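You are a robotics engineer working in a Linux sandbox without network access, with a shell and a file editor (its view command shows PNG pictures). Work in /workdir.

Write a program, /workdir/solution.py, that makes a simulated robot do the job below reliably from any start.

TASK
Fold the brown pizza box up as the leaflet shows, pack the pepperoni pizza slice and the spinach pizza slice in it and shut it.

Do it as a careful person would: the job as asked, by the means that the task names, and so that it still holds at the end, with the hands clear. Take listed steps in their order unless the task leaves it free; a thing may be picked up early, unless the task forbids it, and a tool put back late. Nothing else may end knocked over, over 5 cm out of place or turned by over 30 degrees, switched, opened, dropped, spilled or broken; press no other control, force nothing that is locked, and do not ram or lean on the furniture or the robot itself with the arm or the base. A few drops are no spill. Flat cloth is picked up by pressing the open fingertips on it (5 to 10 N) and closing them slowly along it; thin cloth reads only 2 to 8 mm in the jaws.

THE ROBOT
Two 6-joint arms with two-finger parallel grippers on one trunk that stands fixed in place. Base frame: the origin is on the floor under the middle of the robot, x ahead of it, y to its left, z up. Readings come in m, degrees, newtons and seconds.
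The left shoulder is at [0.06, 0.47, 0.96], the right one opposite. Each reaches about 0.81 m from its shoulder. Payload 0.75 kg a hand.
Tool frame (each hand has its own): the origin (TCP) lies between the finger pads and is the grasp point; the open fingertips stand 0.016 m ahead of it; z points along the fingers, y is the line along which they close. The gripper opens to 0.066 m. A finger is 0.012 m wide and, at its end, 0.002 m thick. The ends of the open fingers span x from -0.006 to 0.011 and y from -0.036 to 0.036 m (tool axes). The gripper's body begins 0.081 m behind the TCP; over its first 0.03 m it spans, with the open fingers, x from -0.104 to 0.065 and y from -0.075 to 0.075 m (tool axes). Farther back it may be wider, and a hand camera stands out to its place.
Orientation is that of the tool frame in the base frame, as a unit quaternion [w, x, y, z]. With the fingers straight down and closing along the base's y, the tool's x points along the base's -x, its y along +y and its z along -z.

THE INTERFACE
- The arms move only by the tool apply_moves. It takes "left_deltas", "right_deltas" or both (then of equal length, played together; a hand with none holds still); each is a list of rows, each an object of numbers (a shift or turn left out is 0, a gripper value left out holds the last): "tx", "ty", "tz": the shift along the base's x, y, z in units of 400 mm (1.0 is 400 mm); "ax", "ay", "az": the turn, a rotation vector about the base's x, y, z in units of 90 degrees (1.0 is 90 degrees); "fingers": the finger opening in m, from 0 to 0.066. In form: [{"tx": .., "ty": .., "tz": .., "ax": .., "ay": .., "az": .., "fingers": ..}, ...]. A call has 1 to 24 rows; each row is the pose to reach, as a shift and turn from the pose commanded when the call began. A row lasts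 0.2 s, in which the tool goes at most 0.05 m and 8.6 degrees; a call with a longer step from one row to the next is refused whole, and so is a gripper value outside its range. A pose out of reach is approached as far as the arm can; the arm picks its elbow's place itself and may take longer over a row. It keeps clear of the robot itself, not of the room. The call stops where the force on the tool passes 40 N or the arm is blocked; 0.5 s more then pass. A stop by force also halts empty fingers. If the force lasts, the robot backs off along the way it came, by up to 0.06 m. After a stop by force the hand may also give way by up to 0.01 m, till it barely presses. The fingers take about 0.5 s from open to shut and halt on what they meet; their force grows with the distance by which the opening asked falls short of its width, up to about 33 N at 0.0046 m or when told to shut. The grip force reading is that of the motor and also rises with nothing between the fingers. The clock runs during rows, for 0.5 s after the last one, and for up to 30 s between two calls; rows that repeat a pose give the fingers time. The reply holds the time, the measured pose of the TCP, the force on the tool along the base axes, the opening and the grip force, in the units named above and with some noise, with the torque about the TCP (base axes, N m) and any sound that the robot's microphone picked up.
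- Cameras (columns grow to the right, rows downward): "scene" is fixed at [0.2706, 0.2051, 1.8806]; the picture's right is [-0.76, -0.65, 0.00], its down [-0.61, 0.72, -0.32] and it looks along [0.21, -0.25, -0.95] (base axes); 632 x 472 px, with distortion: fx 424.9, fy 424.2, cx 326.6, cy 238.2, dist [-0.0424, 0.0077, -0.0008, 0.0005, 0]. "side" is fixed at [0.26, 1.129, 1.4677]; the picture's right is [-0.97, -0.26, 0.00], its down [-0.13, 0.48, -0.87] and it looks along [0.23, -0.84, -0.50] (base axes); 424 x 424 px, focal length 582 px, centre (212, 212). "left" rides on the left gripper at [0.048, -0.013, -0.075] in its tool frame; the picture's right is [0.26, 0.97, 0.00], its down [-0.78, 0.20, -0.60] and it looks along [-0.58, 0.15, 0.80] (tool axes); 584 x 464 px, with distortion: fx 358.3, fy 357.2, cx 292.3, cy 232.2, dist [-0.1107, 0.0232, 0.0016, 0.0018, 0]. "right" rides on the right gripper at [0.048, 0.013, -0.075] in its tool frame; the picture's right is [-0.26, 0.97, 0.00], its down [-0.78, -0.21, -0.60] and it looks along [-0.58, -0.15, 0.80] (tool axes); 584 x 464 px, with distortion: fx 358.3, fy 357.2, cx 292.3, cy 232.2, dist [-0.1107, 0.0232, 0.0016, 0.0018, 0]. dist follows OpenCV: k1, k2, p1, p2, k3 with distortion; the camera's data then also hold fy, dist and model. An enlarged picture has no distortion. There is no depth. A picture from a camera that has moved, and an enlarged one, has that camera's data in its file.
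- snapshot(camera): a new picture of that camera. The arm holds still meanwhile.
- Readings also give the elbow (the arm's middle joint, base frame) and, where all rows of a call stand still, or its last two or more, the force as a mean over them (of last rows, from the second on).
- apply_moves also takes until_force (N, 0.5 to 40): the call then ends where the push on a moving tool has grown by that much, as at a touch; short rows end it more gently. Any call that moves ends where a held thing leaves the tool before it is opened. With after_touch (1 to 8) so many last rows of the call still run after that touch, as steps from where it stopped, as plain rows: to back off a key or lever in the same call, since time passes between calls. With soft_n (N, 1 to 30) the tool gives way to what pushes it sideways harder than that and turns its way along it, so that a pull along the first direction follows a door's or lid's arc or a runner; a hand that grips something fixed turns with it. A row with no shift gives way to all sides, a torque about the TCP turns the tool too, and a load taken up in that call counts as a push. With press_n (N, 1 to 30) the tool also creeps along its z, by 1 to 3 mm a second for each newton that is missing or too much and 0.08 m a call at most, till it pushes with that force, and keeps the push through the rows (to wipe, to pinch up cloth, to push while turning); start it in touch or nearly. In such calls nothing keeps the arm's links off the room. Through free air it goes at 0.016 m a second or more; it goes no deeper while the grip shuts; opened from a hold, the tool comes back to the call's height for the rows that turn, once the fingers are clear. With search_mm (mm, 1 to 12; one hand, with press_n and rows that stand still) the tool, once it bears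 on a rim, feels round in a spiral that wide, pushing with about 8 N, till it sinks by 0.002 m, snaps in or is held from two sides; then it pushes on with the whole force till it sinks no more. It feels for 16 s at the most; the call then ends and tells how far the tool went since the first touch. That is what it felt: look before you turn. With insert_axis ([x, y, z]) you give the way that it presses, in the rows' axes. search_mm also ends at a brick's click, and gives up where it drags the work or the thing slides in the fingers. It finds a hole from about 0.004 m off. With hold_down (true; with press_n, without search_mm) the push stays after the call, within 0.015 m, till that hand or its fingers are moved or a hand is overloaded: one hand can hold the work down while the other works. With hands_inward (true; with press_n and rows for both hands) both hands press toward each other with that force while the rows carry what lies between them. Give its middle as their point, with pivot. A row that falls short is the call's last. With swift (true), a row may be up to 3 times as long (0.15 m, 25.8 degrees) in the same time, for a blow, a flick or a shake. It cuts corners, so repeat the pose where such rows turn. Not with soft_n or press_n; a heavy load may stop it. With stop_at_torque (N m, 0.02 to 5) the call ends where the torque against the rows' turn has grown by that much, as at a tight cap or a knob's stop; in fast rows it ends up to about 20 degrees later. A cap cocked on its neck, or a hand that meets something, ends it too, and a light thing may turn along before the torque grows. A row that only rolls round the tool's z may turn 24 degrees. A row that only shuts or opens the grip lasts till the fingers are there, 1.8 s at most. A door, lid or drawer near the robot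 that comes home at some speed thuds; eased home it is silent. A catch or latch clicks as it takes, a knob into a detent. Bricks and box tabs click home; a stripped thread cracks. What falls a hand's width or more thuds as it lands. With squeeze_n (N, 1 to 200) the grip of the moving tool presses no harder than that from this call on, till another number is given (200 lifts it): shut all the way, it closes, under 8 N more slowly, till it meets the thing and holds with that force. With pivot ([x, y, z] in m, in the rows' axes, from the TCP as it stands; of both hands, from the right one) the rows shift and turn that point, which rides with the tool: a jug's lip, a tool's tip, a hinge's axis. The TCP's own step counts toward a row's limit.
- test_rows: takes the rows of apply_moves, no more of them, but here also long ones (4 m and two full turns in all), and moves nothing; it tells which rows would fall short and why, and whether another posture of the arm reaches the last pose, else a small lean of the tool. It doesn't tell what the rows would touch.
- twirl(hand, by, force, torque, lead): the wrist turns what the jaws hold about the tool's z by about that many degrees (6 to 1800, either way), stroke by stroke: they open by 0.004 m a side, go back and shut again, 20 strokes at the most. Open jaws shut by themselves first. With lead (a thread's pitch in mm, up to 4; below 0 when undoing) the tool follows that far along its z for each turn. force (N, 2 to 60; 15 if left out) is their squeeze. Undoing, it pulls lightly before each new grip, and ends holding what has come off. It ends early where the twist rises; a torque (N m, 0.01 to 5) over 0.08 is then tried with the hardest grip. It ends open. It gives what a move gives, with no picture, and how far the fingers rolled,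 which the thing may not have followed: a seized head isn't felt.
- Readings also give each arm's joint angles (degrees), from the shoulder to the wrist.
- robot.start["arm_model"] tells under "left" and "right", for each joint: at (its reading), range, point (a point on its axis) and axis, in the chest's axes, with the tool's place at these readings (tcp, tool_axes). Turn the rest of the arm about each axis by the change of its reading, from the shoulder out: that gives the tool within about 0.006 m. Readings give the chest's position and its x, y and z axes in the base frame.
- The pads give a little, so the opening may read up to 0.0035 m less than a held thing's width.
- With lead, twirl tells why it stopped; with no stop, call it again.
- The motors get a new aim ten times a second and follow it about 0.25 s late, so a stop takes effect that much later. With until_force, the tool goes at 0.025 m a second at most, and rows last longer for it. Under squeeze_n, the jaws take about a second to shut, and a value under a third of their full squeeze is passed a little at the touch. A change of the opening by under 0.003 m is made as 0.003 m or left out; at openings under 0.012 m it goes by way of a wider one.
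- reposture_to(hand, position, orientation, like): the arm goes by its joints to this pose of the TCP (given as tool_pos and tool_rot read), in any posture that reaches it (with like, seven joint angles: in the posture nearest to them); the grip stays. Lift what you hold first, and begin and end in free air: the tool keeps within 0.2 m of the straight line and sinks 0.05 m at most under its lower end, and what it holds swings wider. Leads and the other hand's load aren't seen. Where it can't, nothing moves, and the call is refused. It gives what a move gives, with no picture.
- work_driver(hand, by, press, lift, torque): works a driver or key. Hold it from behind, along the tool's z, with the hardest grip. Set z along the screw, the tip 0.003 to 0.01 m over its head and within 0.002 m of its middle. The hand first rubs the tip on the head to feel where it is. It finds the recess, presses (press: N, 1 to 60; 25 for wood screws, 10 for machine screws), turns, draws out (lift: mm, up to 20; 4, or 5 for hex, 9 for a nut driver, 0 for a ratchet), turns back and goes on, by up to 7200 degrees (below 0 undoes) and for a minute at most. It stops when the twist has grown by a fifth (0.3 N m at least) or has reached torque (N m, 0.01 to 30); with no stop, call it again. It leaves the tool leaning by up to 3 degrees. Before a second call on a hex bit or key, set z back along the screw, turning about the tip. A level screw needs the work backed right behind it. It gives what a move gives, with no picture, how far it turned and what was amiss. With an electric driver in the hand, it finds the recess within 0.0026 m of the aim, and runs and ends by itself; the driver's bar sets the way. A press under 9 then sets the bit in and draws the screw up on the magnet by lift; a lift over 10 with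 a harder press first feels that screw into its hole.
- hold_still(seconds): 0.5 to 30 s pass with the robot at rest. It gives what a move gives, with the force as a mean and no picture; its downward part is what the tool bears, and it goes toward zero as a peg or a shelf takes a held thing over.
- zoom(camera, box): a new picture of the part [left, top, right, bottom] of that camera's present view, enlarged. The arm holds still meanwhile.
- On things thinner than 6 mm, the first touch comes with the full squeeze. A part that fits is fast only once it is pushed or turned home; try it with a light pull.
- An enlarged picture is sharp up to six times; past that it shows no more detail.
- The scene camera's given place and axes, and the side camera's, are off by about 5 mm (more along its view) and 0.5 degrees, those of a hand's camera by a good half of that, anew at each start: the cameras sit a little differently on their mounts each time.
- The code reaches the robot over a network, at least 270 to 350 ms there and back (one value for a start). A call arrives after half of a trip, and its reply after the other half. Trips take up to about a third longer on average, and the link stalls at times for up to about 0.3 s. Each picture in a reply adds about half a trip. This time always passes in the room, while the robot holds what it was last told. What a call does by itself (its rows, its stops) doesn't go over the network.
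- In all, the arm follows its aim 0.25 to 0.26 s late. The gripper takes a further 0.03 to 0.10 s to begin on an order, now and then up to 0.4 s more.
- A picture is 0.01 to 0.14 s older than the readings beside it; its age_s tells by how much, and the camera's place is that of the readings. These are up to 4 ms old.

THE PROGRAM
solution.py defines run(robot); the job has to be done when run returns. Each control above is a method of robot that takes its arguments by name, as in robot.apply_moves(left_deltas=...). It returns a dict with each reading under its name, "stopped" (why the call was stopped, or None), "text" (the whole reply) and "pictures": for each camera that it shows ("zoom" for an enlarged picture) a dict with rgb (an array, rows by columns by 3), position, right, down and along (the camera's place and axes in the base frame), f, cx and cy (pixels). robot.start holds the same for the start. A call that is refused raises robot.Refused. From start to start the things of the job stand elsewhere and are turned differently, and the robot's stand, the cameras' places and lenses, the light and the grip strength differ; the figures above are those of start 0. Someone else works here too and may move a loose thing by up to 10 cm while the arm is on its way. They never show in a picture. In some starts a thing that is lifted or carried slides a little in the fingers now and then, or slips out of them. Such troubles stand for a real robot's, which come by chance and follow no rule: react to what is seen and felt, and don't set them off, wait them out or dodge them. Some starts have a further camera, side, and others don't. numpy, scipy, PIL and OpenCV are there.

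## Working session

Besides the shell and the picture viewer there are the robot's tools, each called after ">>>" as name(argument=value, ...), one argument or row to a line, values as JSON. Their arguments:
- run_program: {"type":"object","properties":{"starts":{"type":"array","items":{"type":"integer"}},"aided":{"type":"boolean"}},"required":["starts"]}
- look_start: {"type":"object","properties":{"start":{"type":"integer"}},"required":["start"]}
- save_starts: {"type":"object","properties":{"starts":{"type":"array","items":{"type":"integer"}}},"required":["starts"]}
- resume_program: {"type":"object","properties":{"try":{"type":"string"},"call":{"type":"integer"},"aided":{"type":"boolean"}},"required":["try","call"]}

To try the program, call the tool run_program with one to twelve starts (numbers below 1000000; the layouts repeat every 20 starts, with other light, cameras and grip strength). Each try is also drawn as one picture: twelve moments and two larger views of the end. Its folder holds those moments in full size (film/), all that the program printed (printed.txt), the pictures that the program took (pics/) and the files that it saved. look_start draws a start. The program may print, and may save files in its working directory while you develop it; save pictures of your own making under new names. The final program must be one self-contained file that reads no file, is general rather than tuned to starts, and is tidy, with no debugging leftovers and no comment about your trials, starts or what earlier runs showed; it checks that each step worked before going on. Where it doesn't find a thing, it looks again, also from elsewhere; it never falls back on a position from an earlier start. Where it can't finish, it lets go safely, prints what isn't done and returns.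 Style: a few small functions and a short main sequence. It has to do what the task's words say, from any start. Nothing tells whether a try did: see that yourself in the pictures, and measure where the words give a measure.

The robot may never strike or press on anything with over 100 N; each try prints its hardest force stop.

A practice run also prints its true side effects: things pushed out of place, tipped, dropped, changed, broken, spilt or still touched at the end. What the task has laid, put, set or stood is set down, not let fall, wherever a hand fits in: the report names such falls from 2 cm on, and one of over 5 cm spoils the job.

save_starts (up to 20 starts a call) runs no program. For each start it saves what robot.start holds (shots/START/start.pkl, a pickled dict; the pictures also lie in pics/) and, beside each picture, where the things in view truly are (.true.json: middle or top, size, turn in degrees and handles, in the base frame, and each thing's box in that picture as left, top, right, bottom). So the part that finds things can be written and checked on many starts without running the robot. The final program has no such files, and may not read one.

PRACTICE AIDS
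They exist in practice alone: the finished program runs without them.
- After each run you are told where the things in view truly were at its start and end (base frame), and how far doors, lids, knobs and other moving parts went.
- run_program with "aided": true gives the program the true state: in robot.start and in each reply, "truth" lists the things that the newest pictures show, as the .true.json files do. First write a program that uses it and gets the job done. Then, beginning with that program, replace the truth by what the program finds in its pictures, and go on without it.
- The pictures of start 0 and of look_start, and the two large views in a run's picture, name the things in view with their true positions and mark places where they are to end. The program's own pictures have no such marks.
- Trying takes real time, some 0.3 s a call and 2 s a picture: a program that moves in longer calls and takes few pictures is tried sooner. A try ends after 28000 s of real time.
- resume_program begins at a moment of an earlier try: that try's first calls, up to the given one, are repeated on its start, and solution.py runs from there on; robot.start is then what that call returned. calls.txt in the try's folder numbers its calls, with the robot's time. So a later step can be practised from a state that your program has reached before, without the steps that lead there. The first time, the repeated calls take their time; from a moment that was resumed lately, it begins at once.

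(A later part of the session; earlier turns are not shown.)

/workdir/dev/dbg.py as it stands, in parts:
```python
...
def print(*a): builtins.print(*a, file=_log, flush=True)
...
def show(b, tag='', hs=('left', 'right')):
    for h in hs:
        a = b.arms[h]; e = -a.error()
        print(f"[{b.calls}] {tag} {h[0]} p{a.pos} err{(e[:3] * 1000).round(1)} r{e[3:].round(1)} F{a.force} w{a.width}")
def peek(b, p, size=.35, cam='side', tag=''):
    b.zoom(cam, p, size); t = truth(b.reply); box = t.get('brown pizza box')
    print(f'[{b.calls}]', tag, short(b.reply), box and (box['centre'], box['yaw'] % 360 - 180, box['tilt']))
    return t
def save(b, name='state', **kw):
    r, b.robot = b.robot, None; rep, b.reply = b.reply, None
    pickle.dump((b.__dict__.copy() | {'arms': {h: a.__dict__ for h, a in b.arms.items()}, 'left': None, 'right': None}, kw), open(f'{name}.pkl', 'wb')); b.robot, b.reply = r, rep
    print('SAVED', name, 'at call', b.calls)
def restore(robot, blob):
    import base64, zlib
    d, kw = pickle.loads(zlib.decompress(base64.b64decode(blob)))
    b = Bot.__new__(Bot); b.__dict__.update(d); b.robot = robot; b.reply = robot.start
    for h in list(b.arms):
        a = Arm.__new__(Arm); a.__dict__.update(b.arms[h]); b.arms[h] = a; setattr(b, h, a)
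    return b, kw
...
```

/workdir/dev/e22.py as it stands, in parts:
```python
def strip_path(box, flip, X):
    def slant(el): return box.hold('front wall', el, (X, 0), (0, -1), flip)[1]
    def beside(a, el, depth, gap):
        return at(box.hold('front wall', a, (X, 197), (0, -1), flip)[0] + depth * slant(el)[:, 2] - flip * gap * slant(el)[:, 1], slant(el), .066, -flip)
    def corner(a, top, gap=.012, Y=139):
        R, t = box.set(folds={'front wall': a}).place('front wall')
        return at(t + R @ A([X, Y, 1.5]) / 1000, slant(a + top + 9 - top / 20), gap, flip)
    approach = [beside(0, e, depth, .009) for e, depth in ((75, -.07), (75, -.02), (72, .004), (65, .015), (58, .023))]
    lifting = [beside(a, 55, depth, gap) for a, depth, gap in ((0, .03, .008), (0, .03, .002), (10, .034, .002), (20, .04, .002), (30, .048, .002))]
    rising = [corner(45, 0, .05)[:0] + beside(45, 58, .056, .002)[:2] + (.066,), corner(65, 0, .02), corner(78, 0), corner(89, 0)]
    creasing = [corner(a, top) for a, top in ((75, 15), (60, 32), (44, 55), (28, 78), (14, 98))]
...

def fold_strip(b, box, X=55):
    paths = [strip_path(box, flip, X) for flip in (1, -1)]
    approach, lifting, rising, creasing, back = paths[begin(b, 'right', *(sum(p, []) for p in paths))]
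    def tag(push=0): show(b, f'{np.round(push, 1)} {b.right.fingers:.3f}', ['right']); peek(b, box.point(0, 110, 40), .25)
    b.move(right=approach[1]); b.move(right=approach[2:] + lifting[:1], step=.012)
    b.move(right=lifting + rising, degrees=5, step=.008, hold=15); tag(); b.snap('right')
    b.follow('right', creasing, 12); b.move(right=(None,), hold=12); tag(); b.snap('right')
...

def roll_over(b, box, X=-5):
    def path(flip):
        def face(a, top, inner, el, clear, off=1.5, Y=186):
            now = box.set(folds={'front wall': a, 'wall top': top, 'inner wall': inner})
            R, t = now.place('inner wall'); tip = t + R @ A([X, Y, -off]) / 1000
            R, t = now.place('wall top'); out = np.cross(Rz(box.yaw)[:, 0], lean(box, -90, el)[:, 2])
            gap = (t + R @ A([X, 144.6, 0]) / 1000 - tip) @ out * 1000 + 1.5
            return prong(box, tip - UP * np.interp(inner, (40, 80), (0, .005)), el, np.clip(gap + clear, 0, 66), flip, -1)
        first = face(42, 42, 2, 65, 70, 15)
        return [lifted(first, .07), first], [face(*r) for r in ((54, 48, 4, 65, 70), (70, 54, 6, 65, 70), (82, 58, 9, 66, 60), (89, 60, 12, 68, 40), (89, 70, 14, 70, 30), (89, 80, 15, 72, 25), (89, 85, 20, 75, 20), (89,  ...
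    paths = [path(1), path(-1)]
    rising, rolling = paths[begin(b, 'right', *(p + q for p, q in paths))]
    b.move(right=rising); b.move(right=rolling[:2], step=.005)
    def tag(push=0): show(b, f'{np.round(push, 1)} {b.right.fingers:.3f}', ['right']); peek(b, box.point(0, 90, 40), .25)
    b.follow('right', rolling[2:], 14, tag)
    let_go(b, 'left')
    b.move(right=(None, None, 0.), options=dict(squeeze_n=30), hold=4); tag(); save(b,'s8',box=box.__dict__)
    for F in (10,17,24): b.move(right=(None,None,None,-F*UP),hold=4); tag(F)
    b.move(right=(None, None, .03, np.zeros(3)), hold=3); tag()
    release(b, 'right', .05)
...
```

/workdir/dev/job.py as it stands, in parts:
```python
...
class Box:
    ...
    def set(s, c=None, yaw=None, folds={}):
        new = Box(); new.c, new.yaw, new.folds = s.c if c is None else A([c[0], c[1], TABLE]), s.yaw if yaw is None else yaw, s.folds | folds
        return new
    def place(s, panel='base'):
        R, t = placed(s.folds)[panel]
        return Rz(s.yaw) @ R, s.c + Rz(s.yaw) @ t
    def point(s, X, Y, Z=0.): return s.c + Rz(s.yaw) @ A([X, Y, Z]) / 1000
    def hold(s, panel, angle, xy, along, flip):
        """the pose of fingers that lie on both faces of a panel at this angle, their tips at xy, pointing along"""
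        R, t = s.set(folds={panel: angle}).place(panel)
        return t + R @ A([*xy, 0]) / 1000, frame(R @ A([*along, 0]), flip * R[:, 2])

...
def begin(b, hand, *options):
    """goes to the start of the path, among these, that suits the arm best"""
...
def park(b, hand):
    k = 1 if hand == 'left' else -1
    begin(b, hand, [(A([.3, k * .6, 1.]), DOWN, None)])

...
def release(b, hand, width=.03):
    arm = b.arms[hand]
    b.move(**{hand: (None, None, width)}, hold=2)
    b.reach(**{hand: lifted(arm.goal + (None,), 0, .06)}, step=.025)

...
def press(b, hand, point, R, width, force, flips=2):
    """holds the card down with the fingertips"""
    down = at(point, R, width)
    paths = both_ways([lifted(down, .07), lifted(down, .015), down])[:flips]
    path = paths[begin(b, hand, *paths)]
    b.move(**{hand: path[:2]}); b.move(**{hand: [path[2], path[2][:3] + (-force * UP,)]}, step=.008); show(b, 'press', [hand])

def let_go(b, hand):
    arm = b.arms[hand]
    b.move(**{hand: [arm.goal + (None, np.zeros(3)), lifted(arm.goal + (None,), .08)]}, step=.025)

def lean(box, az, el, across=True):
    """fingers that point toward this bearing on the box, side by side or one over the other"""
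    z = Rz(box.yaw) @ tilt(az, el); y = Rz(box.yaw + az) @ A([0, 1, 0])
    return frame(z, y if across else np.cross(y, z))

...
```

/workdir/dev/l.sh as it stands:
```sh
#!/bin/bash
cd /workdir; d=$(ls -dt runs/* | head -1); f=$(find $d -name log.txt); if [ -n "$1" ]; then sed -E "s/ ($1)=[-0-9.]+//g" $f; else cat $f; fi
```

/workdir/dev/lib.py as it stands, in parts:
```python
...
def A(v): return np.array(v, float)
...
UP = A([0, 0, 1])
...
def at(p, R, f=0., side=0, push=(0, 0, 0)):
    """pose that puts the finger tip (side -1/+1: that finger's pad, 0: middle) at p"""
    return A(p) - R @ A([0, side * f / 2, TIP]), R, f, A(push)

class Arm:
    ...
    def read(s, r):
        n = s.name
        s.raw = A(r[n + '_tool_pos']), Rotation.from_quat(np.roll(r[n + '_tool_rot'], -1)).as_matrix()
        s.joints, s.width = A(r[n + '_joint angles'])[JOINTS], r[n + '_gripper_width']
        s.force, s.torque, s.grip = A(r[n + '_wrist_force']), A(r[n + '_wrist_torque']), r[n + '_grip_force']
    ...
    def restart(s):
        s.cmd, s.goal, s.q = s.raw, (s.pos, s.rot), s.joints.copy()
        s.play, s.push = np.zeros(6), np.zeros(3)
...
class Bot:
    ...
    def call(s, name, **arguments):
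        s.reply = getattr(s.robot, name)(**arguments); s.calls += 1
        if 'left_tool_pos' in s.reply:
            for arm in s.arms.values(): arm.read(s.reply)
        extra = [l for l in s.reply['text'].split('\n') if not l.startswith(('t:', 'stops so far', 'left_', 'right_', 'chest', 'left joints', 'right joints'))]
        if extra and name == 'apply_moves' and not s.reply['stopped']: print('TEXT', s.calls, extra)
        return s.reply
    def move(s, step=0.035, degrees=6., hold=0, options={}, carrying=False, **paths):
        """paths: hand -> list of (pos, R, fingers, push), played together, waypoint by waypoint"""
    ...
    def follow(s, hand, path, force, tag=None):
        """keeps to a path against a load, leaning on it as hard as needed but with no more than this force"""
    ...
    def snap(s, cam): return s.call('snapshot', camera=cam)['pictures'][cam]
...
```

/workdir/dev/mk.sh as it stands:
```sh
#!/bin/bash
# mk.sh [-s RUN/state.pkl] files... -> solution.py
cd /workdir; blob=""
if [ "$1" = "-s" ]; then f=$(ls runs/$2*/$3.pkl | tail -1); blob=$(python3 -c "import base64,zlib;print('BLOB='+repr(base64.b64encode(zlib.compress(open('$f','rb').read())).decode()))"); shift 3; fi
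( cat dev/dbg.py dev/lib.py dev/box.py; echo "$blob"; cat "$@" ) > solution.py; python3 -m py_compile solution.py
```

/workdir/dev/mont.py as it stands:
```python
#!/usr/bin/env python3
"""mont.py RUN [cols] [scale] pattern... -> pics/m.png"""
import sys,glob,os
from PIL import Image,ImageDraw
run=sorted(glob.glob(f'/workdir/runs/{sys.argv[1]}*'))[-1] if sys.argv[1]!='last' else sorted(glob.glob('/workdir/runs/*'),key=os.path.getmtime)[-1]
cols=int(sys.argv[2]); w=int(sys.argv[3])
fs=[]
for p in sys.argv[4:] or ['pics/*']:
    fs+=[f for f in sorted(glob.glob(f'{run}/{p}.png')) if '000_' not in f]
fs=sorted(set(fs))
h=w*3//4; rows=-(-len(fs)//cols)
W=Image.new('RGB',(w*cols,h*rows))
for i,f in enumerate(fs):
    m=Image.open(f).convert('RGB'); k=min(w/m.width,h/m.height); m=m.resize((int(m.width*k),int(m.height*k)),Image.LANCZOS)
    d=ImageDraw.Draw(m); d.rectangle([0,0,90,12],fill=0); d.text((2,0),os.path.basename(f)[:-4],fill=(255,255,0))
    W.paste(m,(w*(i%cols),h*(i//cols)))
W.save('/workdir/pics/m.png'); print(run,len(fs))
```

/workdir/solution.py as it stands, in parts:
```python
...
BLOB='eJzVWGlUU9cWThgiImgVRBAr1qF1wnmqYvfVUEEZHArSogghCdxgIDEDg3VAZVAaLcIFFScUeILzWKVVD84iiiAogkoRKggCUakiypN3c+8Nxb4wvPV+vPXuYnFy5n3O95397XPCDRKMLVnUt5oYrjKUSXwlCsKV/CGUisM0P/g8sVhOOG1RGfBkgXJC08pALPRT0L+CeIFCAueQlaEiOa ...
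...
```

>>> resume_program(
  try="034_start12",
  call=142,
  aided=true,
)

```text
start 12: the program ran to its end; ended at 421 s after 94 calls; force stops 1, the hardest at 40 N; side effects: none; picture: runs/040_start12/film.png
truly, at the start (base frame, m): brown pizza box middle [0.466, 0.235, 0.741], turned -179.0 degrees; pepperoni pizza slice middle [0.537, -0.281, 0.763], turned -80.0 degrees; brown pizza box inside top [0.466, 0.233, 0.743], turned -179.0 degrees; spinach pizza slice middle [0.672, -0.264, 0.763], turned -87.0 degrees; brown pizza box right back ear middle [0.354, 0.111, 0.741], turned to 0.0 degrees (shut 90.0, open 0.0); brown pizza box right side middle [0.35, 0.232, 0.741], turned to 0.0 degrees (shut 90.0, open 0.0); brown pizza box back wall middle [0.469, 0.114, 0.741], turned to -0.0 degrees (shut 90.0, open 0.0); brown pizza box right lid wing middle [0.366, -0.008, 0.741], turned to 0.0 degrees (shut 90.0, open 0.0); brown pizza box lid middle [0.472, -0.002, 0.741], turned to 0.0 degrees (shut 90.0, open 0.0); brown pizza box right front ear middle [0.347, 0.354, 0.741], turned to -0.0 degrees (shut 90.0, open 0.0); brown pizza box left back ear middle [0.584, 0.117, 0.741], turned to 0.0 degrees (shut 90.0, open 0.0); brown pizza box front wall middle [0.463, 0.355, 0.741], turned to -0.0 degrees (shut 90.0, open 0.0); brown pizza box left side middle [0.582, 0.237, 0.741], turned to 0.0 degrees (shut 90.0, open 0.0); brown pizza box wall top middle [0.462, 0.383, 0.741], turned to -0.0 degrees (shut 90.0, open 0.0); brown pizza box left lid wing middle [0.578, -0.002, 0.741], turned to 0.0 degrees (shut 90.0, open 0.0); brown pizza box lid flap middle [0.475, -0.113, 0.741], turned to 0.0 degrees (shut 90.0, open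 0.0)
truly, at the end (base frame, m): brown pizza box middle [0.401, 0.079, 0.742], turned -4.0 degrees; pepperoni pizza slice middle [0.537, -0.281, 0.763], turned -80.0 degrees; brown pizza box inside top [0.401, 0.081, 0.743], turned -4.0 degrees; spinach pizza slice middle [0.672, -0.264, 0.763], turned -87.0 degrees; brown pizza box lid flap middle [0.426, 0.425, 0.742], turned to 0.0 degrees (shut 90.0, open 0.0); brown pizza box left lid wing middle [0.313, 0.325, 0.742], turned to 0.8 degrees (shut 90.0, open 0.0); brown pizza box lid middle [0.418, 0.315, 0.741], turned to 0.0 degrees (shut 90.0, open 0.0); brown pizza box right lid wing middle [0.524, 0.311, 0.742], turned to 0.6 degrees (shut 90.0, open 0.0)
truly, parts that move: brown pizza box right back ear turns from 90 (shut) to 0 (open) degrees: 0 at the start, 0 to 80.4 on the way, 75.5 at the end; brown pizza box right side turns from 90 (shut) to 0 (open) degrees: 0 at the start, 0 to 73.5 on the way, 72 at the end; brown pizza box back wall turns from 90 (shut) to 0 (open) degrees: -0 at the start, -0 to 1.4 on the way, -0 at the end; brown pizza box right lid wing turns from 90 (shut) to 0 (open) degrees: 0 at the start, 0 to 0.7 on the way, 0.6 at the end; brown pizza box lid turns from 90 (shut) to 0 (open) degrees: 0 at the start, -0.1 to 0.1 on the way, 0 at the end; brown pizza box right front ear turns from 90 (shut) to 0 (open) degrees: -0 at the start, -0 to 107.7 on the way, 81.8 at the end; brown pizza box left back ear turns from 90 (shut) to 0 (open) degrees: 0 at the start, 0 to 87.6 on the way, 75 at the end; brown pizza box front wall turns from 90 (shut) to 0 (open) degrees: -0 at the start, -0 to 95 on the way, 54.2 at the end
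```

```bash
cd /workdir; dev/l.sh 'lbe|rbe|llw|rlw' | cut -c1-150
```

```text
posture right 0 0.72
STOP 146 stopped in row 21 (right hand): the held thing left the tool; the commanded pose is now the measured one
[147] 0 0.012 r p[ 0.3379 -0.0386  0.8086] err[3.  0.6 7.9] r[ 1.1 -0.7 -0.4] F[ -6.8 -11.4   0.6] w0.0113
[148]  fw=88.2 iw=1.9 lfe=89.2 ls=79.7 rfe=89.0 rs=73.5 wt=2.8 ([0.398, 0.051, 0.741], 174.0, 0)
[165] 0 0.012 r p[ 0.3288 -0.0645  0.7799] err[-2.3 10.8  9.7] r[ 2.3 -0.9  1.5] F[ 1.9 13.1 12.5] w0.0139
[166]  fw=89.1 iw=8.3 lfe=89.4 ls=80.7 rfe=90.4 rs=73.4 wt=10.7 ([0.389, 0.029, 0.742], 178.0, 0)
STOP 168 stopped in row 5 (right hand): the held thing left the tool; the commanded pose is now the measured one
[171] 0 0.020 r p[ 0.3362 -0.0537  0.8518] err[3.1 2.8 2.9] r[ 0.2 -0.3 -0.1] F[ 2.   0.4 -6.3] w0.0204
[172]  fw=87.3 iw=3.2 lfe=89.0 ls=80.2 rfe=88.7 rs=73.3 wt=3.8 ([0.392, 0.031, 0.741], 177.0, 0)
SAVED s7 at call 172
[179] [-1.4  0.6  1.1] 0.066 r p[ 0.3952 -0.0558  0.8118] err[ 1.3 -2.1 -2. ] r[-0.1 -0.1  0. ] F[ 7.8  4.4 -2.1] w0.0659
[180]  fw=78.2 iw=1.2 lfe=86.9 ls=80.1 rfe=85.5 rs=73.3 wt=1.0 ([0.392, 0.032, 0.741], 177.0, 0)
[181] [-0.9  1.6  0.1] 0.066 r p[ 0.3955 -0.0448  0.8093] err[ 0.6 -0.9  1.1] r[0.  0.3 0.2] F[-5.7 -9.1  2.7] w0.0659
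[182]  fw=90.6 iw=1.1 lfe=90.6 ls=80.1 rfe=90.4 rs=73.3 wt=1.0 ([0.392, 0.032, 0.741], 177.0, 0)
[184] [-0.6  3.4 -1.6] 0.066 r p[ 0.397  -0.0427  0.802 ] err[ 1.8 -1.3  0.5] r[-0.  -0.1  0.1] F[ -7.7 -12.5   4.1] w0.0659
[185]  fw=91.5 iw=1.1 lfe=96.9 ls=79.9 rfe=93.9 rs=73.2 wt=1.0 ([0.392, 0.032, 0.741], 178.0, 0)
[188] [-2.1  3.6 -1.1] 0.066 r p[ 0.3973 -0.0418  0.7945] err[ 2.  -1.4 -0.5] r[ 0.  -0.1  0.1] F[ 5.3 -0.9  3.2] w0.0659
[189]  fw=90.6 iw=1.1 lfe=90.9 ls=79.9 rfe=90.5 rs=73.2 wt=1.0 ([0.393, 0.033, 0.741], 177.0, 0)
[191] [-1.6  5.5 -2.2] 0.059 r p[ 0.3976 -0.0388  0.7909] err[ 2.  -1.3 -0.3] r[-0.3  0.2  0.1] F[ -8.6 -18.1   8.4] w0.0603
[192]  fw=93.8 iw=1.1 lfe=113.7 ls=79.2 rfe=102.5 rs=73.2 wt=1.0 ([0.394, 0.035, 0.741], 178.0, 0)
[195] [-2.2  7.3 -3.3] 0.052 r p[ 0.3987 -0.037   0.7883] err[ 2.9 -1.7  0.5] r[-0.2  0.   0.1] F[ 5.6 -3.5  6.8] w0.0536
[196]  fw=95.0 iw=1.1 lfe=121.3 ls=77.9 rfe=107.7 rs=72.9 wt=1.0 ([0.396, 0.039, 0.741], 178.0, 0)
STOP 197 stopped in row 2 (left hand): the force on the tool passed its limit at 40 N (the readings are from after the stop); the commanded pose is no
[197] [-2.2  7.3 -3.3] 0.044 r p[ 0.4008 -0.0404  0.7852] err[-0. -0. -0.] r[-0. -0. -0.] F[4.9 3.2 0.5] w0.0447
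[198]  fw=88.4 iw=1.1 lfe=89.1 ls=76.1 rfe=89.0 rs=72.0 wt=1.0 ([0.397, 0.041, 0.741], 178.0, 0)
[201] [-0.1  0.9 -8.3] 0.036 r p[ 0.3874 -0.0222  0.7831] err[-8.6 11.1  4.2] r[ 1.2 -0.4  1.1] F[1.3 0.3 3.5] w0.0359
[202]  bw=1.0 fw=70.2 iw=1.1 lfe=85.8 ls=75.9 rfe=82.2 rs=72.0 wt=1.0 ([0.393, 0.075, 0.743], 174.0, 1)
[204] [ 1.5  1.5 -8.6] 0.029 r p[ 0.396  -0.0346  0.7743] err[ 0.  -0.5 -0.1] r[ 0.3 -0.3  0.2] F[ -8.  -10.5   1.8] w0.029
[205]  fw=60.8 iw=1.2 lfe=85.7 ls=75.9 rfe=82.0 rs=72.0 wt=1.3 ([0.397, 0.087, 0.741], 175.0, 0)
[208] [  0.9  -0.1 -11.5] 0.023 r p[ 0.3964 -0.0329  0.7737] err[0.6 2.9 3.2] r[ 0.8 -0.7  0.3] F[2.9 3.8 5.5] w0.0235
[209]  fw=62.6 iw=2.6 lfe=85.7 ls=75.9 rfe=82.0 rs=72.0 wt=3.1 ([0.398, 0.087, 0.741], 175.0, 0)
[212] [  0.1  -2.7 -13.7] 0.018 r p[ 0.3957 -0.0342  0.7711] err[0.2 3.9 3.5] r[ 0.9 -0.5  0.3] F[ 2.4  4.8 10.7] w0.0185
[213]  fw=62.9 iw=7.1 lfe=85.6 ls=75.9 rfe=81.8 rs=72.0 wt=8.2 ([0.397, 0.082, 0.742], 175.0, 0)
STOP 214 stopped in row 1 (right hand): the held thing left the tool; the commanded pose is now the measured one
[216] [  2.2  -0.1 -13.8] 0.011 r p[ 0.3938 -0.0423  0.7643] err[-1.5 -1.7 -1.8] r[-0.5  0.2 -0. ] F[-11.3 -10.5  13.2] w0.0111
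[217]  fw=73.5 iw=5.6 lfe=85.2 ls=75.9 rfe=83.5 rs=71.9 wt=6.8 ([0.395, 0.064, 0.741], 175.0, 0)
[219] 0 0.000 r p[ 0.396  -0.0396  0.7662] err[0.7 1.  0.1] r[ 0.3 -0.2  0.1] F[3.4 7.4 8.6] w0.0034
[220]  fw=82.8 lfe=87.4 ls=75.8 rfe=87.0 rs=71.9 wt=1.4 ([0.397, 0.062, 0.741], 175.0, 0)
SAVED s8 at call 220
[221] 10 0.000 r p[ 0.3958 -0.0397  0.7663] err[0.5 0.9 0.2] r[ 0.4 -0.2 -0. ] F[0.6 1.9 2.7] w0.0032
[222]  fw=82.8 lfe=87.5 ls=75.8 rfe=87.0 rs=71.9 wt=1.4 ([0.397, 0.062, 0.741], 175.0, 0)
[223] 17 0.000 r p[ 0.3958 -0.0398  0.7661] err[0.5 0.8 0. ] r[ 0.2 -0.1 -0. ] F[-2.1 -2.2 14.7] w0.0032
[224]  fw=83.1 lfe=87.5 ls=75.8 rfe=87.1 rs=71.9 wt=1.3 ([0.396, 0.062, 0.741], 175.0, 0)
[225] 24 0.000 r p[ 0.3957 -0.04    0.766 ] err[ 0.4  0.6 -0.1] r[ 0.3 -0.2  0.1] F[-1.9  0.1 21.5] w0.0034
[226]  fw=82.7 iw=0.9 lfe=87.4 ls=75.8 rfe=86.9 rs=72.0 wt=1.3 ([0.396, 0.062, 0.742], 175.0, 0)
[227] 0 0.030 r p[ 0.3984 -0.0394  0.7648] err[ 3.1  1.2 -1.3] r[ 0.  -0.2 -0.1] F[-1.1 -1.4 -3. ] w0.0302
[228]  fw=61.6 iw=8.4 lfe=85.7 ls=75.8 rfe=82.0 rs=72.0 wt=10.2 ([0.399, 0.071, 0.742], 175.0, 0)
[235]  ([0.401, 0.079, 0.742], 176.0, 0)
[236]  ([0.401, 0.079, 0.742], 176.0, 0)
SAVED s9 at call 236
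```

```bash
cd /workdir; python3 - <<'E'
s=open('dev/e22.py').read()
a=s.index("def strip_path"); e=s.index("def roll_over")
s=s[:a]+'''def strip_path(box, flip, X):
    def slant(el): return box.hold('front wall', el, (X, 0), (0, -1), flip)[1]
    def beside(a, el, depth, gap, X=X):
        return at(box.hold('front wall', a, (X, 197), (0, -1), flip)[0] + depth * slant(el)[:, 2] - flip * gap * slant(el)[:, 1], slant(el), .066, -flip)
    def corner(a, top, gap=.013, Y=139):
        R, t = box.set(folds={'front wall': a}).place('front wall')
        return at(t + R @ A([10, Y, 1.5]) / 1000, slant(a + top + 10 - top / 20), gap, flip)
    approach = [beside(0, e, depth, .009) for e, depth in ((75, -.07), (75, -.02), (72, .004), (65, .015), (58, .023))]
    lifting = [beside(a, 55, depth, gap) for a, depth, gap in ((0, .03, .008), (0, .03, .002), (10, .034, .002), (20, .04, .002), (32, .044, .002))]
    rising = [beside(45, 60, .046, .002, 30), beside(60, 72, .05, .002, 10), corner(78, 0, .02), corner(89, 0)]
    creasing = [corner(a, top) for a, top in ((55, 0), (28, 10), (22, 30), (20, 50), (18, 72), (16, 92))]
    return approach, lifting, rising, creasing, [corner(30, 70), corner(46, 48)]

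def fold_strip(b, box, X=55):
    paths = [strip_path(box, flip, X) for flip in (1, -1)]
    approach, lifting, rising, creasing, back = paths[begin(b, 'right', *(sum(p, []) for p in paths))]
    def tag(push=0): show(b, f'{np.round(push, 1)} {b.right.fingers:.3f}', ['right']); peek(b, box.point(0, 110, 40), .25)
    b.move(right=approach[1]); b.move(right=approach[2:] + lifting[:1], step=.012)
    b.move(right=lifting + rising, degrees=5, step=.008, hold=15); tag()
    b.move(right=creasing[:2], degrees=5, step=.01); tag()
    b.follow('right', creasing[2:], 10, tag); b.move(right=(None,), hold=12); tag(); b.snap('right')
    b.move(right=[p[:3] + (0 * UP,) for p in back], degrees=5); release(b, 'right', .02); tag()

'''+s[e:]
open('dev/e22.py','w').write(s)
E
dev/mk.sh -s 034 s6 dev/flat.py dev/job.py dev/e22.py; python3 dev/mock.py q
```

```text
posture right 0 0.72
NEAR HAND left [0.4063 0.1136 0.7582] 21
NEAR HAND left [0.4063 0.1136 0.7982] 27
NEAR HAND left [0.4063 0.1136 0.8182] 36
mock ok
```

>>> resume_program(
  try="034_start12",
  call=142,
  aided=true,
)

```text
start 12: the program ran to its end; ended at 421 s after 96 calls; force stops 1, the hardest at 40 N; side effects: none; picture: runs/041_start12/film.png
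truly, at the start (base frame, m): brown pizza box middle [0.466, 0.235, 0.741], turned -179.0 degrees; pepperoni pizza slice middle [0.537, -0.281, 0.763], turned -80.0 degrees; brown pizza box inside top [0.466, 0.233, 0.743], turned -179.0 degrees; spinach pizza slice middle [0.672, -0.264, 0.763], turned -87.0 degrees; brown pizza box right back ear middle [0.354, 0.111, 0.741], turned to 0.0 degrees (shut 90.0, open 0.0); brown pizza box right side middle [0.35, 0.232, 0.741], turned to 0.0 degrees (shut 90.0, open 0.0); brown pizza box back wall middle [0.469, 0.114, 0.741], turned to -0.0 degrees (shut 90.0, open 0.0); brown pizza box right lid wing middle [0.366, -0.008, 0.741], turned to 0.0 degrees (shut 90.0, open 0.0); brown pizza box lid middle [0.472, -0.002, 0.741], turned to 0.0 degrees (shut 90.0, open 0.0); brown pizza box right front ear middle [0.347, 0.354, 0.741], turned to -0.0 degrees (shut 90.0, open 0.0); brown pizza box left back ear middle [0.584, 0.117, 0.741], turned to 0.0 degrees (shut 90.0, open 0.0); brown pizza box front wall middle [0.463, 0.355, 0.741], turned to -0.0 degrees (shut 90.0, open 0.0); brown pizza box left side middle [0.582, 0.237, 0.741], turned to 0.0 degrees (shut 90.0, open 0.0); brown pizza box wall top middle [0.462, 0.383, 0.741], turned to -0.0 degrees (shut 90.0, open 0.0); brown pizza box left lid wing middle [0.578, -0.002, 0.741], turned to 0.0 degrees (shut 90.0, open 0.0); brown pizza box lid flap middle [0.475, -0.113, 0.741], turned to 0.0 degrees (shut 90.0, open 0.0)
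truly, at the end (base frame, m): brown pizza box middle [0.406, 0.061, 0.741], turned -3.0 degrees; pepperoni pizza slice middle [0.537, -0.281, 0.763], turned -80.0 degrees; brown pizza box inside top [0.406, 0.063, 0.743], turned -3.0 degrees; spinach pizza slice middle [0.672, -0.264, 0.763], turned -87.0 degrees; brown pizza box lid flap middle [0.424, 0.408, 0.742], turned to 0.0 degrees (shut 90.0, open 0.0); brown pizza box left lid wing middle [0.313, 0.306, 0.742], turned to 0.8 degrees (shut 90.0, open 0.0); brown pizza box lid middle [0.418, 0.297, 0.742], turned to -0.1 degrees (shut 90.0, open 0.0)
truly, parts that move: brown pizza box right back ear turns from 90 (shut) to 0 (open) degrees: 0 at the start, 0 to 80.4 on the way, 80 at the end; brown pizza box right side turns from 90 (shut) to 0 (open) degrees: 0 at the start, 0 to 90 on the way, 88.5 at the end; brown pizza box back wall turns from 90 (shut) to 0 (open) degrees: -0 at the start, -0 to 0.3 on the way, 0.1 at the end; brown pizza box right lid wing turns from 90 (shut) to 0 (open) degrees: 0 at the start, 0 to 0.7 on the way, 0.6 at the end; brown pizza box lid turns from 90 (shut) to 0 (open) degrees: 0 at the start, -0.4 to 0 on the way, -0.1 at the end; brown pizza box right front ear turns from 90 (shut) to 0 (open) degrees: -0 at the start, -0 to 109.9 on the way, 89.6 at the end; brown pizza box left back ear turns from 90 (shut) to 0 (open) degrees: 0 at the start, 0 to 87.6 on the way, 86.4 at the end; brown pizza box front wall turns from 90 (shut) to 0 (open) degrees: -0 at the start, -0 to 91.6 on the way, 89.6 at the end
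```

```bash
cd /workdir; dev/l.sh 'lbe|rbe|llw|rlw' | sed -E 's/ r\[[^]]*\]//; s/stopped in row//; s/; the commanded.*//' | cut -c1-130
```

```text
posture right 0 0.72
[147] 0 0.013 r p[ 0.3812 -0.0463  0.799 ] err[ 1.6 -2.2 -1.8] F[-7.2 -9.7  0.6] w0.013
[148]  fw=81.4 iw=4.7 lfe=87.9 ls=82.1 rfe=86.7 rs=73.5 wt=5.6 ([0.4, 0.054, 0.741], 174.0, 0)
[149] 0 0.013 r p[ 0.3743 -0.0927  0.7707] err[-0.2  0.4  0.5] F[0.2 1.1 3.6] w0.0128
[150]  fw=34.5 iw=1.4 lfe=85.9 ls=82.1 rfe=82.1 rs=73.5 wt=1.4 ([0.4, 0.054, 0.741], 174.0, 0)
[153] [-0.5 -3.7 -1.1] 0.013 r p[ 0.3732 -0.0915  0.7698] err[-1.3  1.6  0.3] F[3.2 5.9 5.4] w0.0145
[154]  fw=28.6 iw=8.6 lfe=85.9 ls=82.1 rfe=82.1 rs=73.5 wt=10.1 ([0.4, 0.053, 0.741], 174.0, 0)
[157] [ 2.6 -3.8 -2.6] 0.013 r p[ 0.3716 -0.0884  0.7701] err[-3.2  1.5 -1.6] F[-3.7  3.1  4.8] w0.0141
[158]  fw=23.7 iw=13.0 lfe=85.9 ls=82.1 rfe=82.1 rs=73.5 wt=31.7 ([0.401, 0.053, 0.741], 174.0, 0)
[159] [ 3.4 -3.4 -3. ] 0.013 r p[ 0.373  -0.0849  0.7726] err[-2.3  0.5 -0.1] F[-10.   -4.1   5.4] w0.0141
[160]  fw=23.4 iw=12.0 lfe=85.8 ls=82.1 rfe=82.1 rs=73.5 wt=51.9 ([0.401, 0.053, 0.741], 175.0, 0)
STOP 161  1 (right hand): the held thing left the tool
[164] [-0.6 -0.9 -9.4] 0.013 r p[ 0.3844 -0.0859  0.7746] err[ 8.6 -5.1  2.7] F[-1.1 -3.3  7.5] w0.013
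[165]  fw=25.2 iw=10.1 lfe=85.7 ls=82.1 rfe=81.9 rs=73.5 wt=64.3 ([0.405, 0.053, 0.741], 177.0, 0)
[166] 0 0.013 r p[ 0.3842 -0.0863  0.7738] err[ 8.4 -5.5  1.9] F[1.7 0.2 6.2] w0.0128
[167]  fw=23.9 iw=10.1 lfe=85.7 ls=82.1 rfe=81.9 rs=73.5 wt=65.7 ([0.405, 0.053, 0.741], 177.0, 0)
[171] 0 0.020 r p[ 0.3809 -0.0561  0.8576] err[3.  4.3 8.7] F[ 1.4  3.1 -5.8] w0.0199
[172]  fw=44.2 iw=1.5 lfe=85.7 ls=82.1 rfe=81.9 rs=73.5 wt=36.4 ([0.404, 0.053, 0.741], 177.0, 0)
SAVED s7 at call 172
[177] [ 0.2  0.7 -0.8] 0.066 r p[ 0.3953 -0.0548  0.8148] err[ 1.4 -1.1  1. ] F[-7.6 -8.2  3.4] w0.0657
[178]  fw=91.0 iw=3.9 lfe=97.0 ls=81.8 rfe=103.5 rs=74.8 wt=47.8 ([0.404, 0.053, 0.741], 177.0, 0)
[181] [-0.6  2.4 -1.5] 0.066 r p[ 0.3979 -0.0449  0.8087] err[ 3.  -1.   0.5] F[-2.3 -7.   4.8] w0.0657
[182]  fw=91.5 iw=11.0 lfe=99.9 ls=82.5 rfe=107.4 rs=78.6 wt=56.2 ([0.405, 0.054, 0.741], 177.0, 0)
[185] [-1.5  2.5 -3. ] 0.066 r p[ 0.3969 -0.0404  0.8023] err[1.7 1.  0.8] F[ 3.  -0.9  8.7] w0.0659
[186]  fw=91.4 iw=20.6 lfe=100.1 ls=83.6 rfe=109.2 rs=81.7 wt=59.6 ([0.405, 0.054, 0.741], 177.0, 0)
[188] [-1.8  2.3 -4.5] 0.066 r p[ 0.3965 -0.0394  0.7968] err[1.2 1.  1.8] F[-0.8 -4.3  9. ] w0.0659
[189]  fw=91.2 iw=30.0 lfe=100.0 ls=84.5 rfe=109.9 rs=84.7 wt=61.2 ([0.405, 0.054, 0.741], 177.0, 0)
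[191] [-2.3  0.3 -3.8] 0.059 r p[ 0.3939 -0.0356  0.7897] err[-1.7  1.9 -1.5] F[3.5 1.6 6.5] w0.0594
[192]  fw=89.7 iw=36.4 lfe=93.8 ls=87.3 rfe=93.7 rs=87.3 wt=74.4 ([0.405, 0.054, 0.741], 177.0, 0)
[195] [-0.7 -1.1 -1.9] 0.052 r p[ 0.3918 -0.0327  0.7872] err[-4.   2.6 -0.6] F[ 2.3  5.1 -2.9] w0.0525
[196]  fw=88.2 iw=32.4 lfe=91.5 ls=88.1 rfe=91.4 rs=88.1 wt=81.0 ([0.405, 0.054, 0.741], 177.0, 0)
[199] [ 1.1 -1.7 -1.3] 0.044 r p[ 0.3936 -0.0316  0.7829] err[-2.4  2.1 -1. ] F[-3.1 -0.4  1. ] w0.0447
[200]  fw=86.9 iw=32.4 lfe=89.4 ls=89.0 rfe=89.4 rs=89.0 wt=89.5 ([0.405, 0.054, 0.741], 177.0, 0)
STOP 201  2 (right hand): the held thing left the tool
[203] [ 0.5 -2.1 -2.6] 0.036 r p[ 0.3981 -0.0327  0.7794] err[2.1 0.6 0.5] F[5.4 7.7 2.3] w0.0349
[204]  fw=88.0 iw=36.3 lfe=89.8 ls=90.0 rfe=89.7 rs=90.0 wt=96.5 ([0.406, 0.054, 0.741], 178.0, 0)
[207] [  2.1   1.2 -10.5] 0.029 r p[ 0.3986 -0.0339  0.7781] err[2.6 0.2 3.7] F[-4.9 -5.5  8.8] w0.0298
[208]  fw=88.3 iw=43.4 lfe=89.6 ls=90.0 rfe=89.5 rs=90.0 wt=97.4 ([0.406, 0.055, 0.741], 178.0, 0)
STOP 209  2 (right hand): the held thing left the tool
[210] [  1.2   0.5 -10.1] 0.023 r p[ 0.3982 -0.0357  0.7711] err[2.4 0.1 0.6] F[-5.9 -5.9  5.3] w0.0233
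[211]  fw=88.7 iw=60.2 lfe=89.5 ls=90.0 rfe=89.5 rs=90.0 wt=97.0 ([0.406, 0.055, 0.741], 178.0, 0)
[214] [ -0.5  -1.7 -12.4] 0.018 r p[ 0.3973 -0.0359  0.7709] err[1.8 2.2 3.3] F[-1.9  1.1  8.2] w0.021
[215]  fw=88.7 iw=63.9 lfe=89.5 ls=89.9 rfe=89.5 rs=89.9 wt=95.6 ([0.406, 0.055, 0.741], 178.0, 0)
[218] [ -0.5  -2.2 -13.8] 0.011 r p[ 0.3958 -0.0376  0.7708] err[0.5 3.  4.7] F[ 0.8  4.  14.1] w0.0189
[219]  fw=88.6 iw=74.5 lfe=89.5 ls=89.7 rfe=89.5 rs=89.7 wt=88.3 ([0.405, 0.054, 0.741], 177.0, 0)
[221] 0 0.000 r p[ 0.3955 -0.0381  0.7708] err[0.2 2.5 4.7] F[ 6.6 10.3 15.4] w0.0185
[222]  fw=88.6 iw=77.8 lfe=89.5 ls=89.6 rfe=89.5 rs=89.6 wt=86.1 ([0.404, 0.053, 0.741], 177.0, 0)
SAVED s8 at call 222
[223] 10 0.000 r p[ 0.3954 -0.0383  0.7709] err[0.1 2.3 4.8] F[-3.3 -3.8 11.8] w0.0181
[224]  fw=88.6 iw=79.3 lfe=89.5 ls=89.5 rfe=89.5 rs=89.6 wt=85.1 ([0.404, 0.053, 0.741], 177.0, 0)
[225] 17 0.000 r p[ 0.3952 -0.0401  0.7698] err[-0.1  0.5  3.7] F[ 0.8  1.9 22.6] w0.0115
[226]  fw=89.7 iw=106.3 lfe=89.9 ls=88.2 rfe=89.9 rs=88.2 wt=70.0 ([0.405, 0.054, 0.741], 177.0, 0)
[227] 24 0.000 r p[ 0.3952 -0.0405  0.7693] err[-0.1  0.1  3.2] F[ 0.3  0.5 26. ] w0.0101
[228]  fw=89.8 iw=107.4 lfe=89.9 ls=88.2 rfe=89.9 rs=88.2 wt=70.0 ([0.405, 0.054, 0.741], 177.0, 0)
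STOP 229  2 (right hand): the force on the tool passed its limit at 40 N (the readings are from after the stop)
[229] 0 0.030 r p[ 0.392  -0.0459  0.757 ] err[-0. -0. -0.] F[0.4 0.4 0.9] w0.0262
[230]  fw=89.6 iw=102.8 lfe=89.6 ls=88.5 rfe=89.6 rs=88.5 wt=76.1 ([0.405, 0.054, 0.741], 177.0, 0)
[237]  ([0.406, 0.061, 0.741], 177.0, 0)
[238]  ([0.406, 0.061, 0.741], 177.0, 0)
SAVED s9 at call 238
```

```bash
cd /workdir; sed -i "s/if extra and name == 'apply_moves' and not s.reply\['stopped'\]: print('TEXT', s.calls, extra)/extra = [l for l in extra if not l.startswith('stopped')]\n        if extra and name == 'apply_moves': print('TEXT', s.calls, extra)/" dev/lib.py; cat > dev/e23.py <<'E'
def run(robot):
    b,k=restore(robot,BLOB); box=Box(); box.__dict__=k['box']
    print([l for l in robot.start['text'].split('\n') if not l.startswith(('left','right','chest'))])
    for a in b.arms.values(): a.read(robot.start); a.restart()
    peek(b, box.point(45, 90, 10), .1); peek(b, box.point(45, 90, 10), .1,'scene')
    release(b,'right',.04); park(b,'right')
    peek(b, box.point(0, 90, 10), .22); peek(b, box.point(45, 90, 10), .1);peek(b, box.point(0, 90, 10), .22,'scene')
E
dev/mk.sh -s 041 s8 dev/flat.py dev/job.py dev/e23.py
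```

```text
(no output)
```

>>> resume_program(
  try="041_start12",
  call=229,
  aided=true,
)

```text
start 12: the program ran to its end; ended at 418 s after 9 calls; force stops 1, the hardest at 40 N; side effects: none; picture: runs/042_start12/film.png
truly, at the start (base frame, m): brown pizza box middle [0.466, 0.235, 0.741], turned -179.0 degrees; pepperoni pizza slice middle [0.537, -0.281, 0.763], turned -80.0 degrees; brown pizza box inside top [0.466, 0.233, 0.743], turned -179.0 degrees; spinach pizza slice middle [0.672, -0.264, 0.763], turned -87.0 degrees; brown pizza box right back ear middle [0.354, 0.111, 0.741], turned to 0.0 degrees (shut 90.0, open 0.0); brown pizza box right side middle [0.35, 0.232, 0.741], turned to 0.0 degrees (shut 90.0, open 0.0); brown pizza box back wall middle [0.469, 0.114, 0.741], turned to -0.0 degrees (shut 90.0, open 0.0); brown pizza box right lid wing middle [0.366, -0.008, 0.741], turned to 0.0 degrees (shut 90.0, open 0.0); brown pizza box lid middle [0.472, -0.002, 0.741], turned to 0.0 degrees (shut 90.0, open 0.0); brown pizza box right front ear middle [0.347, 0.354, 0.741], turned to -0.0 degrees (shut 90.0, open 0.0); brown pizza box left back ear middle [0.584, 0.117, 0.741], turned to 0.0 degrees (shut 90.0, open 0.0); brown pizza box front wall middle [0.463, 0.355, 0.741], turned to -0.0 degrees (shut 90.0, open 0.0); brown pizza box left side middle [0.582, 0.237, 0.741], turned to 0.0 degrees (shut 90.0, open 0.0); brown pizza box wall top middle [0.462, 0.383, 0.741], turned to -0.0 degrees (shut 90.0, open 0.0); brown pizza box left lid wing middle [0.578, -0.002, 0.741], turned to 0.0 degrees (shut 90.0, open 0.0); brown pizza box lid flap middle [0.475, -0.113, 0.741], turned to 0.0 degrees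 (shut 90.0, open 0.0)
truly, at the end (base frame, m): brown pizza box middle [0.405, 0.056, 0.741], turned -3.0 degrees; pepperoni pizza slice middle [0.537, -0.281, 0.763], turned -80.0 degrees; brown pizza box inside top [0.405, 0.058, 0.743], turned -3.0 degrees; spinach pizza slice middle [0.672, -0.264, 0.763], turned -87.0 degrees; brown pizza box left back ear middle [0.345, 0.155, 0.766], turned to 86.4 degrees (shut 90.0, open 0.0); brown pizza box right back ear middle [0.476, 0.151, 0.766], turned to 80.0 degrees (shut 90.0, open 0.0); brown pizza box back wall middle [0.412, 0.177, 0.742], turned to 0.2 degrees (shut 90.0, open 0.0); brown pizza box left side middle [0.313, 0.061, 0.766], turned to 88.5 degrees (shut 90.0, open 0.0); brown pizza box right side middle [0.497, 0.052, 0.766], turned to 88.5 degrees (shut 90.0, open 0.0); brown pizza box wall top middle [0.4, -0.037, 0.79], turned to 76.5 degrees (shut 90.0, open 0.0); brown pizza box inner wall middle [0.401, -0.033, 0.767], turned to 102.4 degrees (shut 90.0, open 0.0); brown pizza box front wall middle [0.4, -0.04, 0.766], turned to 89.6 degrees (shut 90.0, open 0.0); brown pizza box left front ear middle [0.338, -0.034, 0.766], turned to 89.6 degrees (shut 90.0, open 0.0); brown pizza box lid middle [0.418, 0.292, 0.742], turned to -0.2 degrees (shut 90.0, open 0.0); brown pizza box left lid wing middle [0.312, 0.301, 0.742], turned to 0.8 degrees (shut 90.0, open 0.0); brown pizza box right lid wing middle [0.523, 0.29, 0.742], turned to 0.6 degrees (shut 90.0, open 0.0)
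truly, parts that move: brown pizza box right back ear turns from 90 (shut) to 0 (open) degrees: 0 at the start, 0 to 80.4 on the way, 80 at the end; brown pizza box right side turns from 90 (shut) to 0 (open) degrees: 0 at the start, 0 to 90 on the way, 88.5 at the end; brown pizza box back wall turns from 90 (shut) to 0 (open) degrees: -0 at the start, -0 to 0.3 on the way, 0.2 at the end; brown pizza box right lid wing turns from 90 (shut) to 0 (open) degrees: 0 at the start, 0 to 0.7 on the way, 0.6 at the end; brown pizza box lid turns from 90 (shut) to 0 (open) degrees: 0 at the start, -0.4 to 0 on the way, -0.2 at the end; brown pizza box right front ear turns from 90 (shut) to 0 (open) degrees: -0 at the start, -0 to 109.9 on the way, 89.6 at the end; brown pizza box left back ear turns from 90 (shut) to 0 (open) degrees: 0 at the start, 0 to 87.6 on the way, 86.4 at the end; brown pizza box front wall turns from 90 (shut) to 0 (open) degrees: -0 at the start, -0 to 91.6 on the way, 89.6 at the end
```

```bash
cd /workdir; dev/l.sh 'lbe|rbe|llw|rlw' | cut -c1-600; python3 dev/mont.py last 3 520 'pics/*zoom'
```

```text
['t: 408.2', 'stops so far: 1, the hardest at 40 N', 'stopped in row 2 (right hand): the force on the tool passed its limit at 40 N (the readings are from after the stop); the commanded pose is now the measured one']
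[223]  fw=89.6 iw=102.8 lfe=89.6 ls=88.5 rfe=89.6 rs=88.5 wt=76.1 ([0.405, 0.054, 0.741], 177.0, 0)
[224]  fw=89.6 iw=102.7 lfe=89.6 ls=88.5 rfe=89.6 rs=88.5 wt=76.2 ([0.405, 0.054, 0.741], 177.0, 0)
[229]  fw=89.6 iw=102.4 lfe=89.6 ls=88.5 rfe=89.6 rs=88.5 wt=76.5 ([0.405, 0.056, 0.741], 177.0, 0)
[230]  fw=89.6 iw=102.4 lfe=89.6 ls=88.5 rfe=89.6 rs=88.5 wt=76.5 ([0.405, 0.056, 0.741], 177.0, 0)
[231]  fw=89.6 iw=102.4 lfe=89.6 ls=88.5 rfe=89.6 rs=88.5 wt=76.5 ([0.405, 0.056, 0.741], 177.0, 0)
/workdir/runs/042_start12 5
```

View /workdir/pics/m.png

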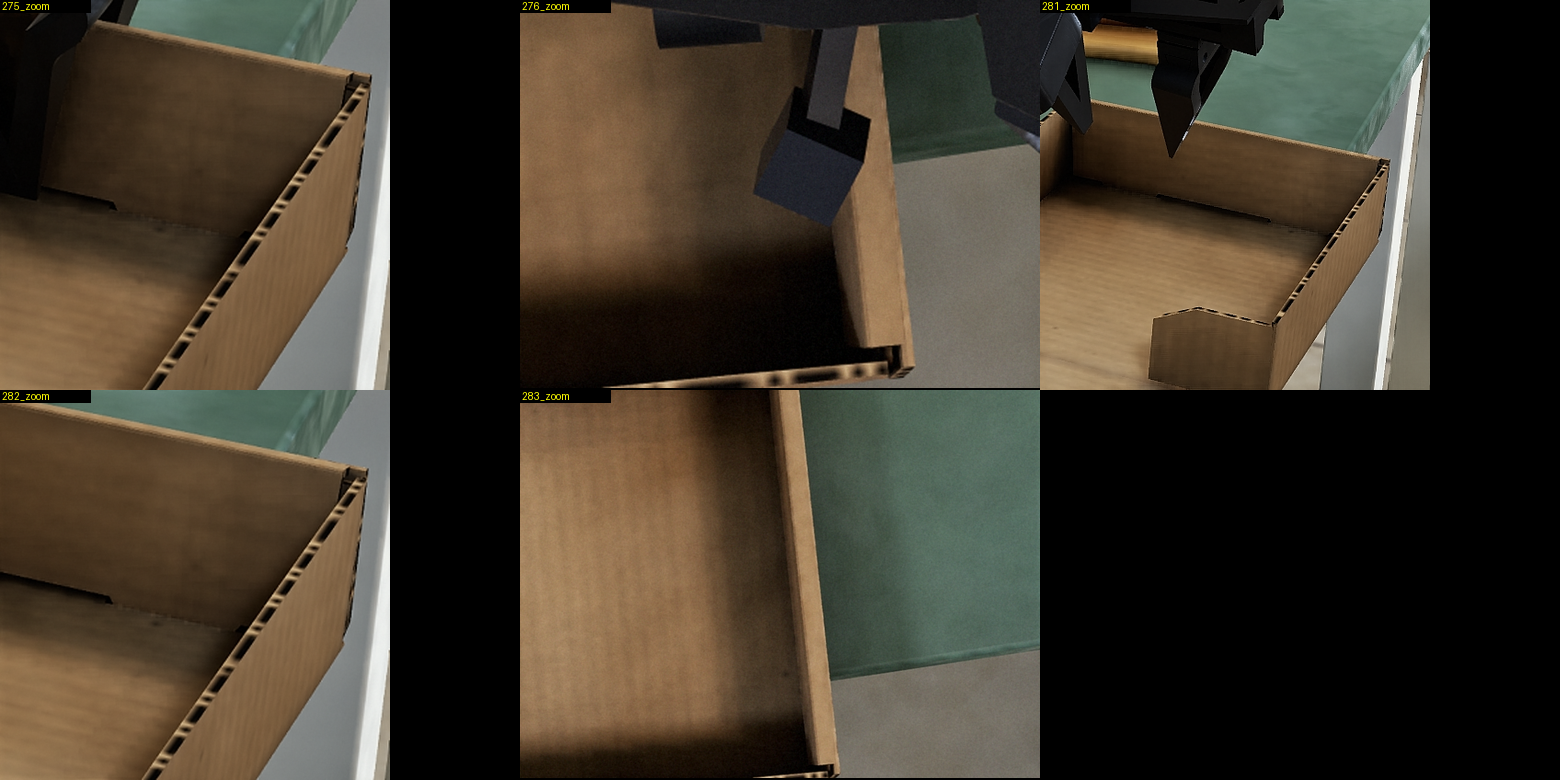

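```bash
cd /workdir
cat > dev/e23.py <<'E'
def run(robot):
    b,k=restore(robot,BLOB); box=Box(); box.__dict__=k['box']; box=box.set((.405,.056),-183)
    for a in b.arms.values(): a.read(robot.start); a.restart()
    park(b,'left')
    press(b,'right',box.point(-10,93,53),lean(box,-90,90),.05,4)
    for F in (8,14,20,26,0):
        b.move(right=(None,None,None,-F*UP),hold=8); show(b,str(F),['right']); peek(b, box.point(0, 90, 10), .22)
    let_go(b,'right'); park(b,'right'); peek(b, box.point(0, 90, 10), .22); save(b,'s9',box=box.__dict__)
E
dev/mk.sh -s 041 s8 dev/flat.py dev/job.py dev/e23.py; tail -2 runs/042_start12/calls.txt
```

```text
237 416.8 s zoom
238 417.3 s zoom
```

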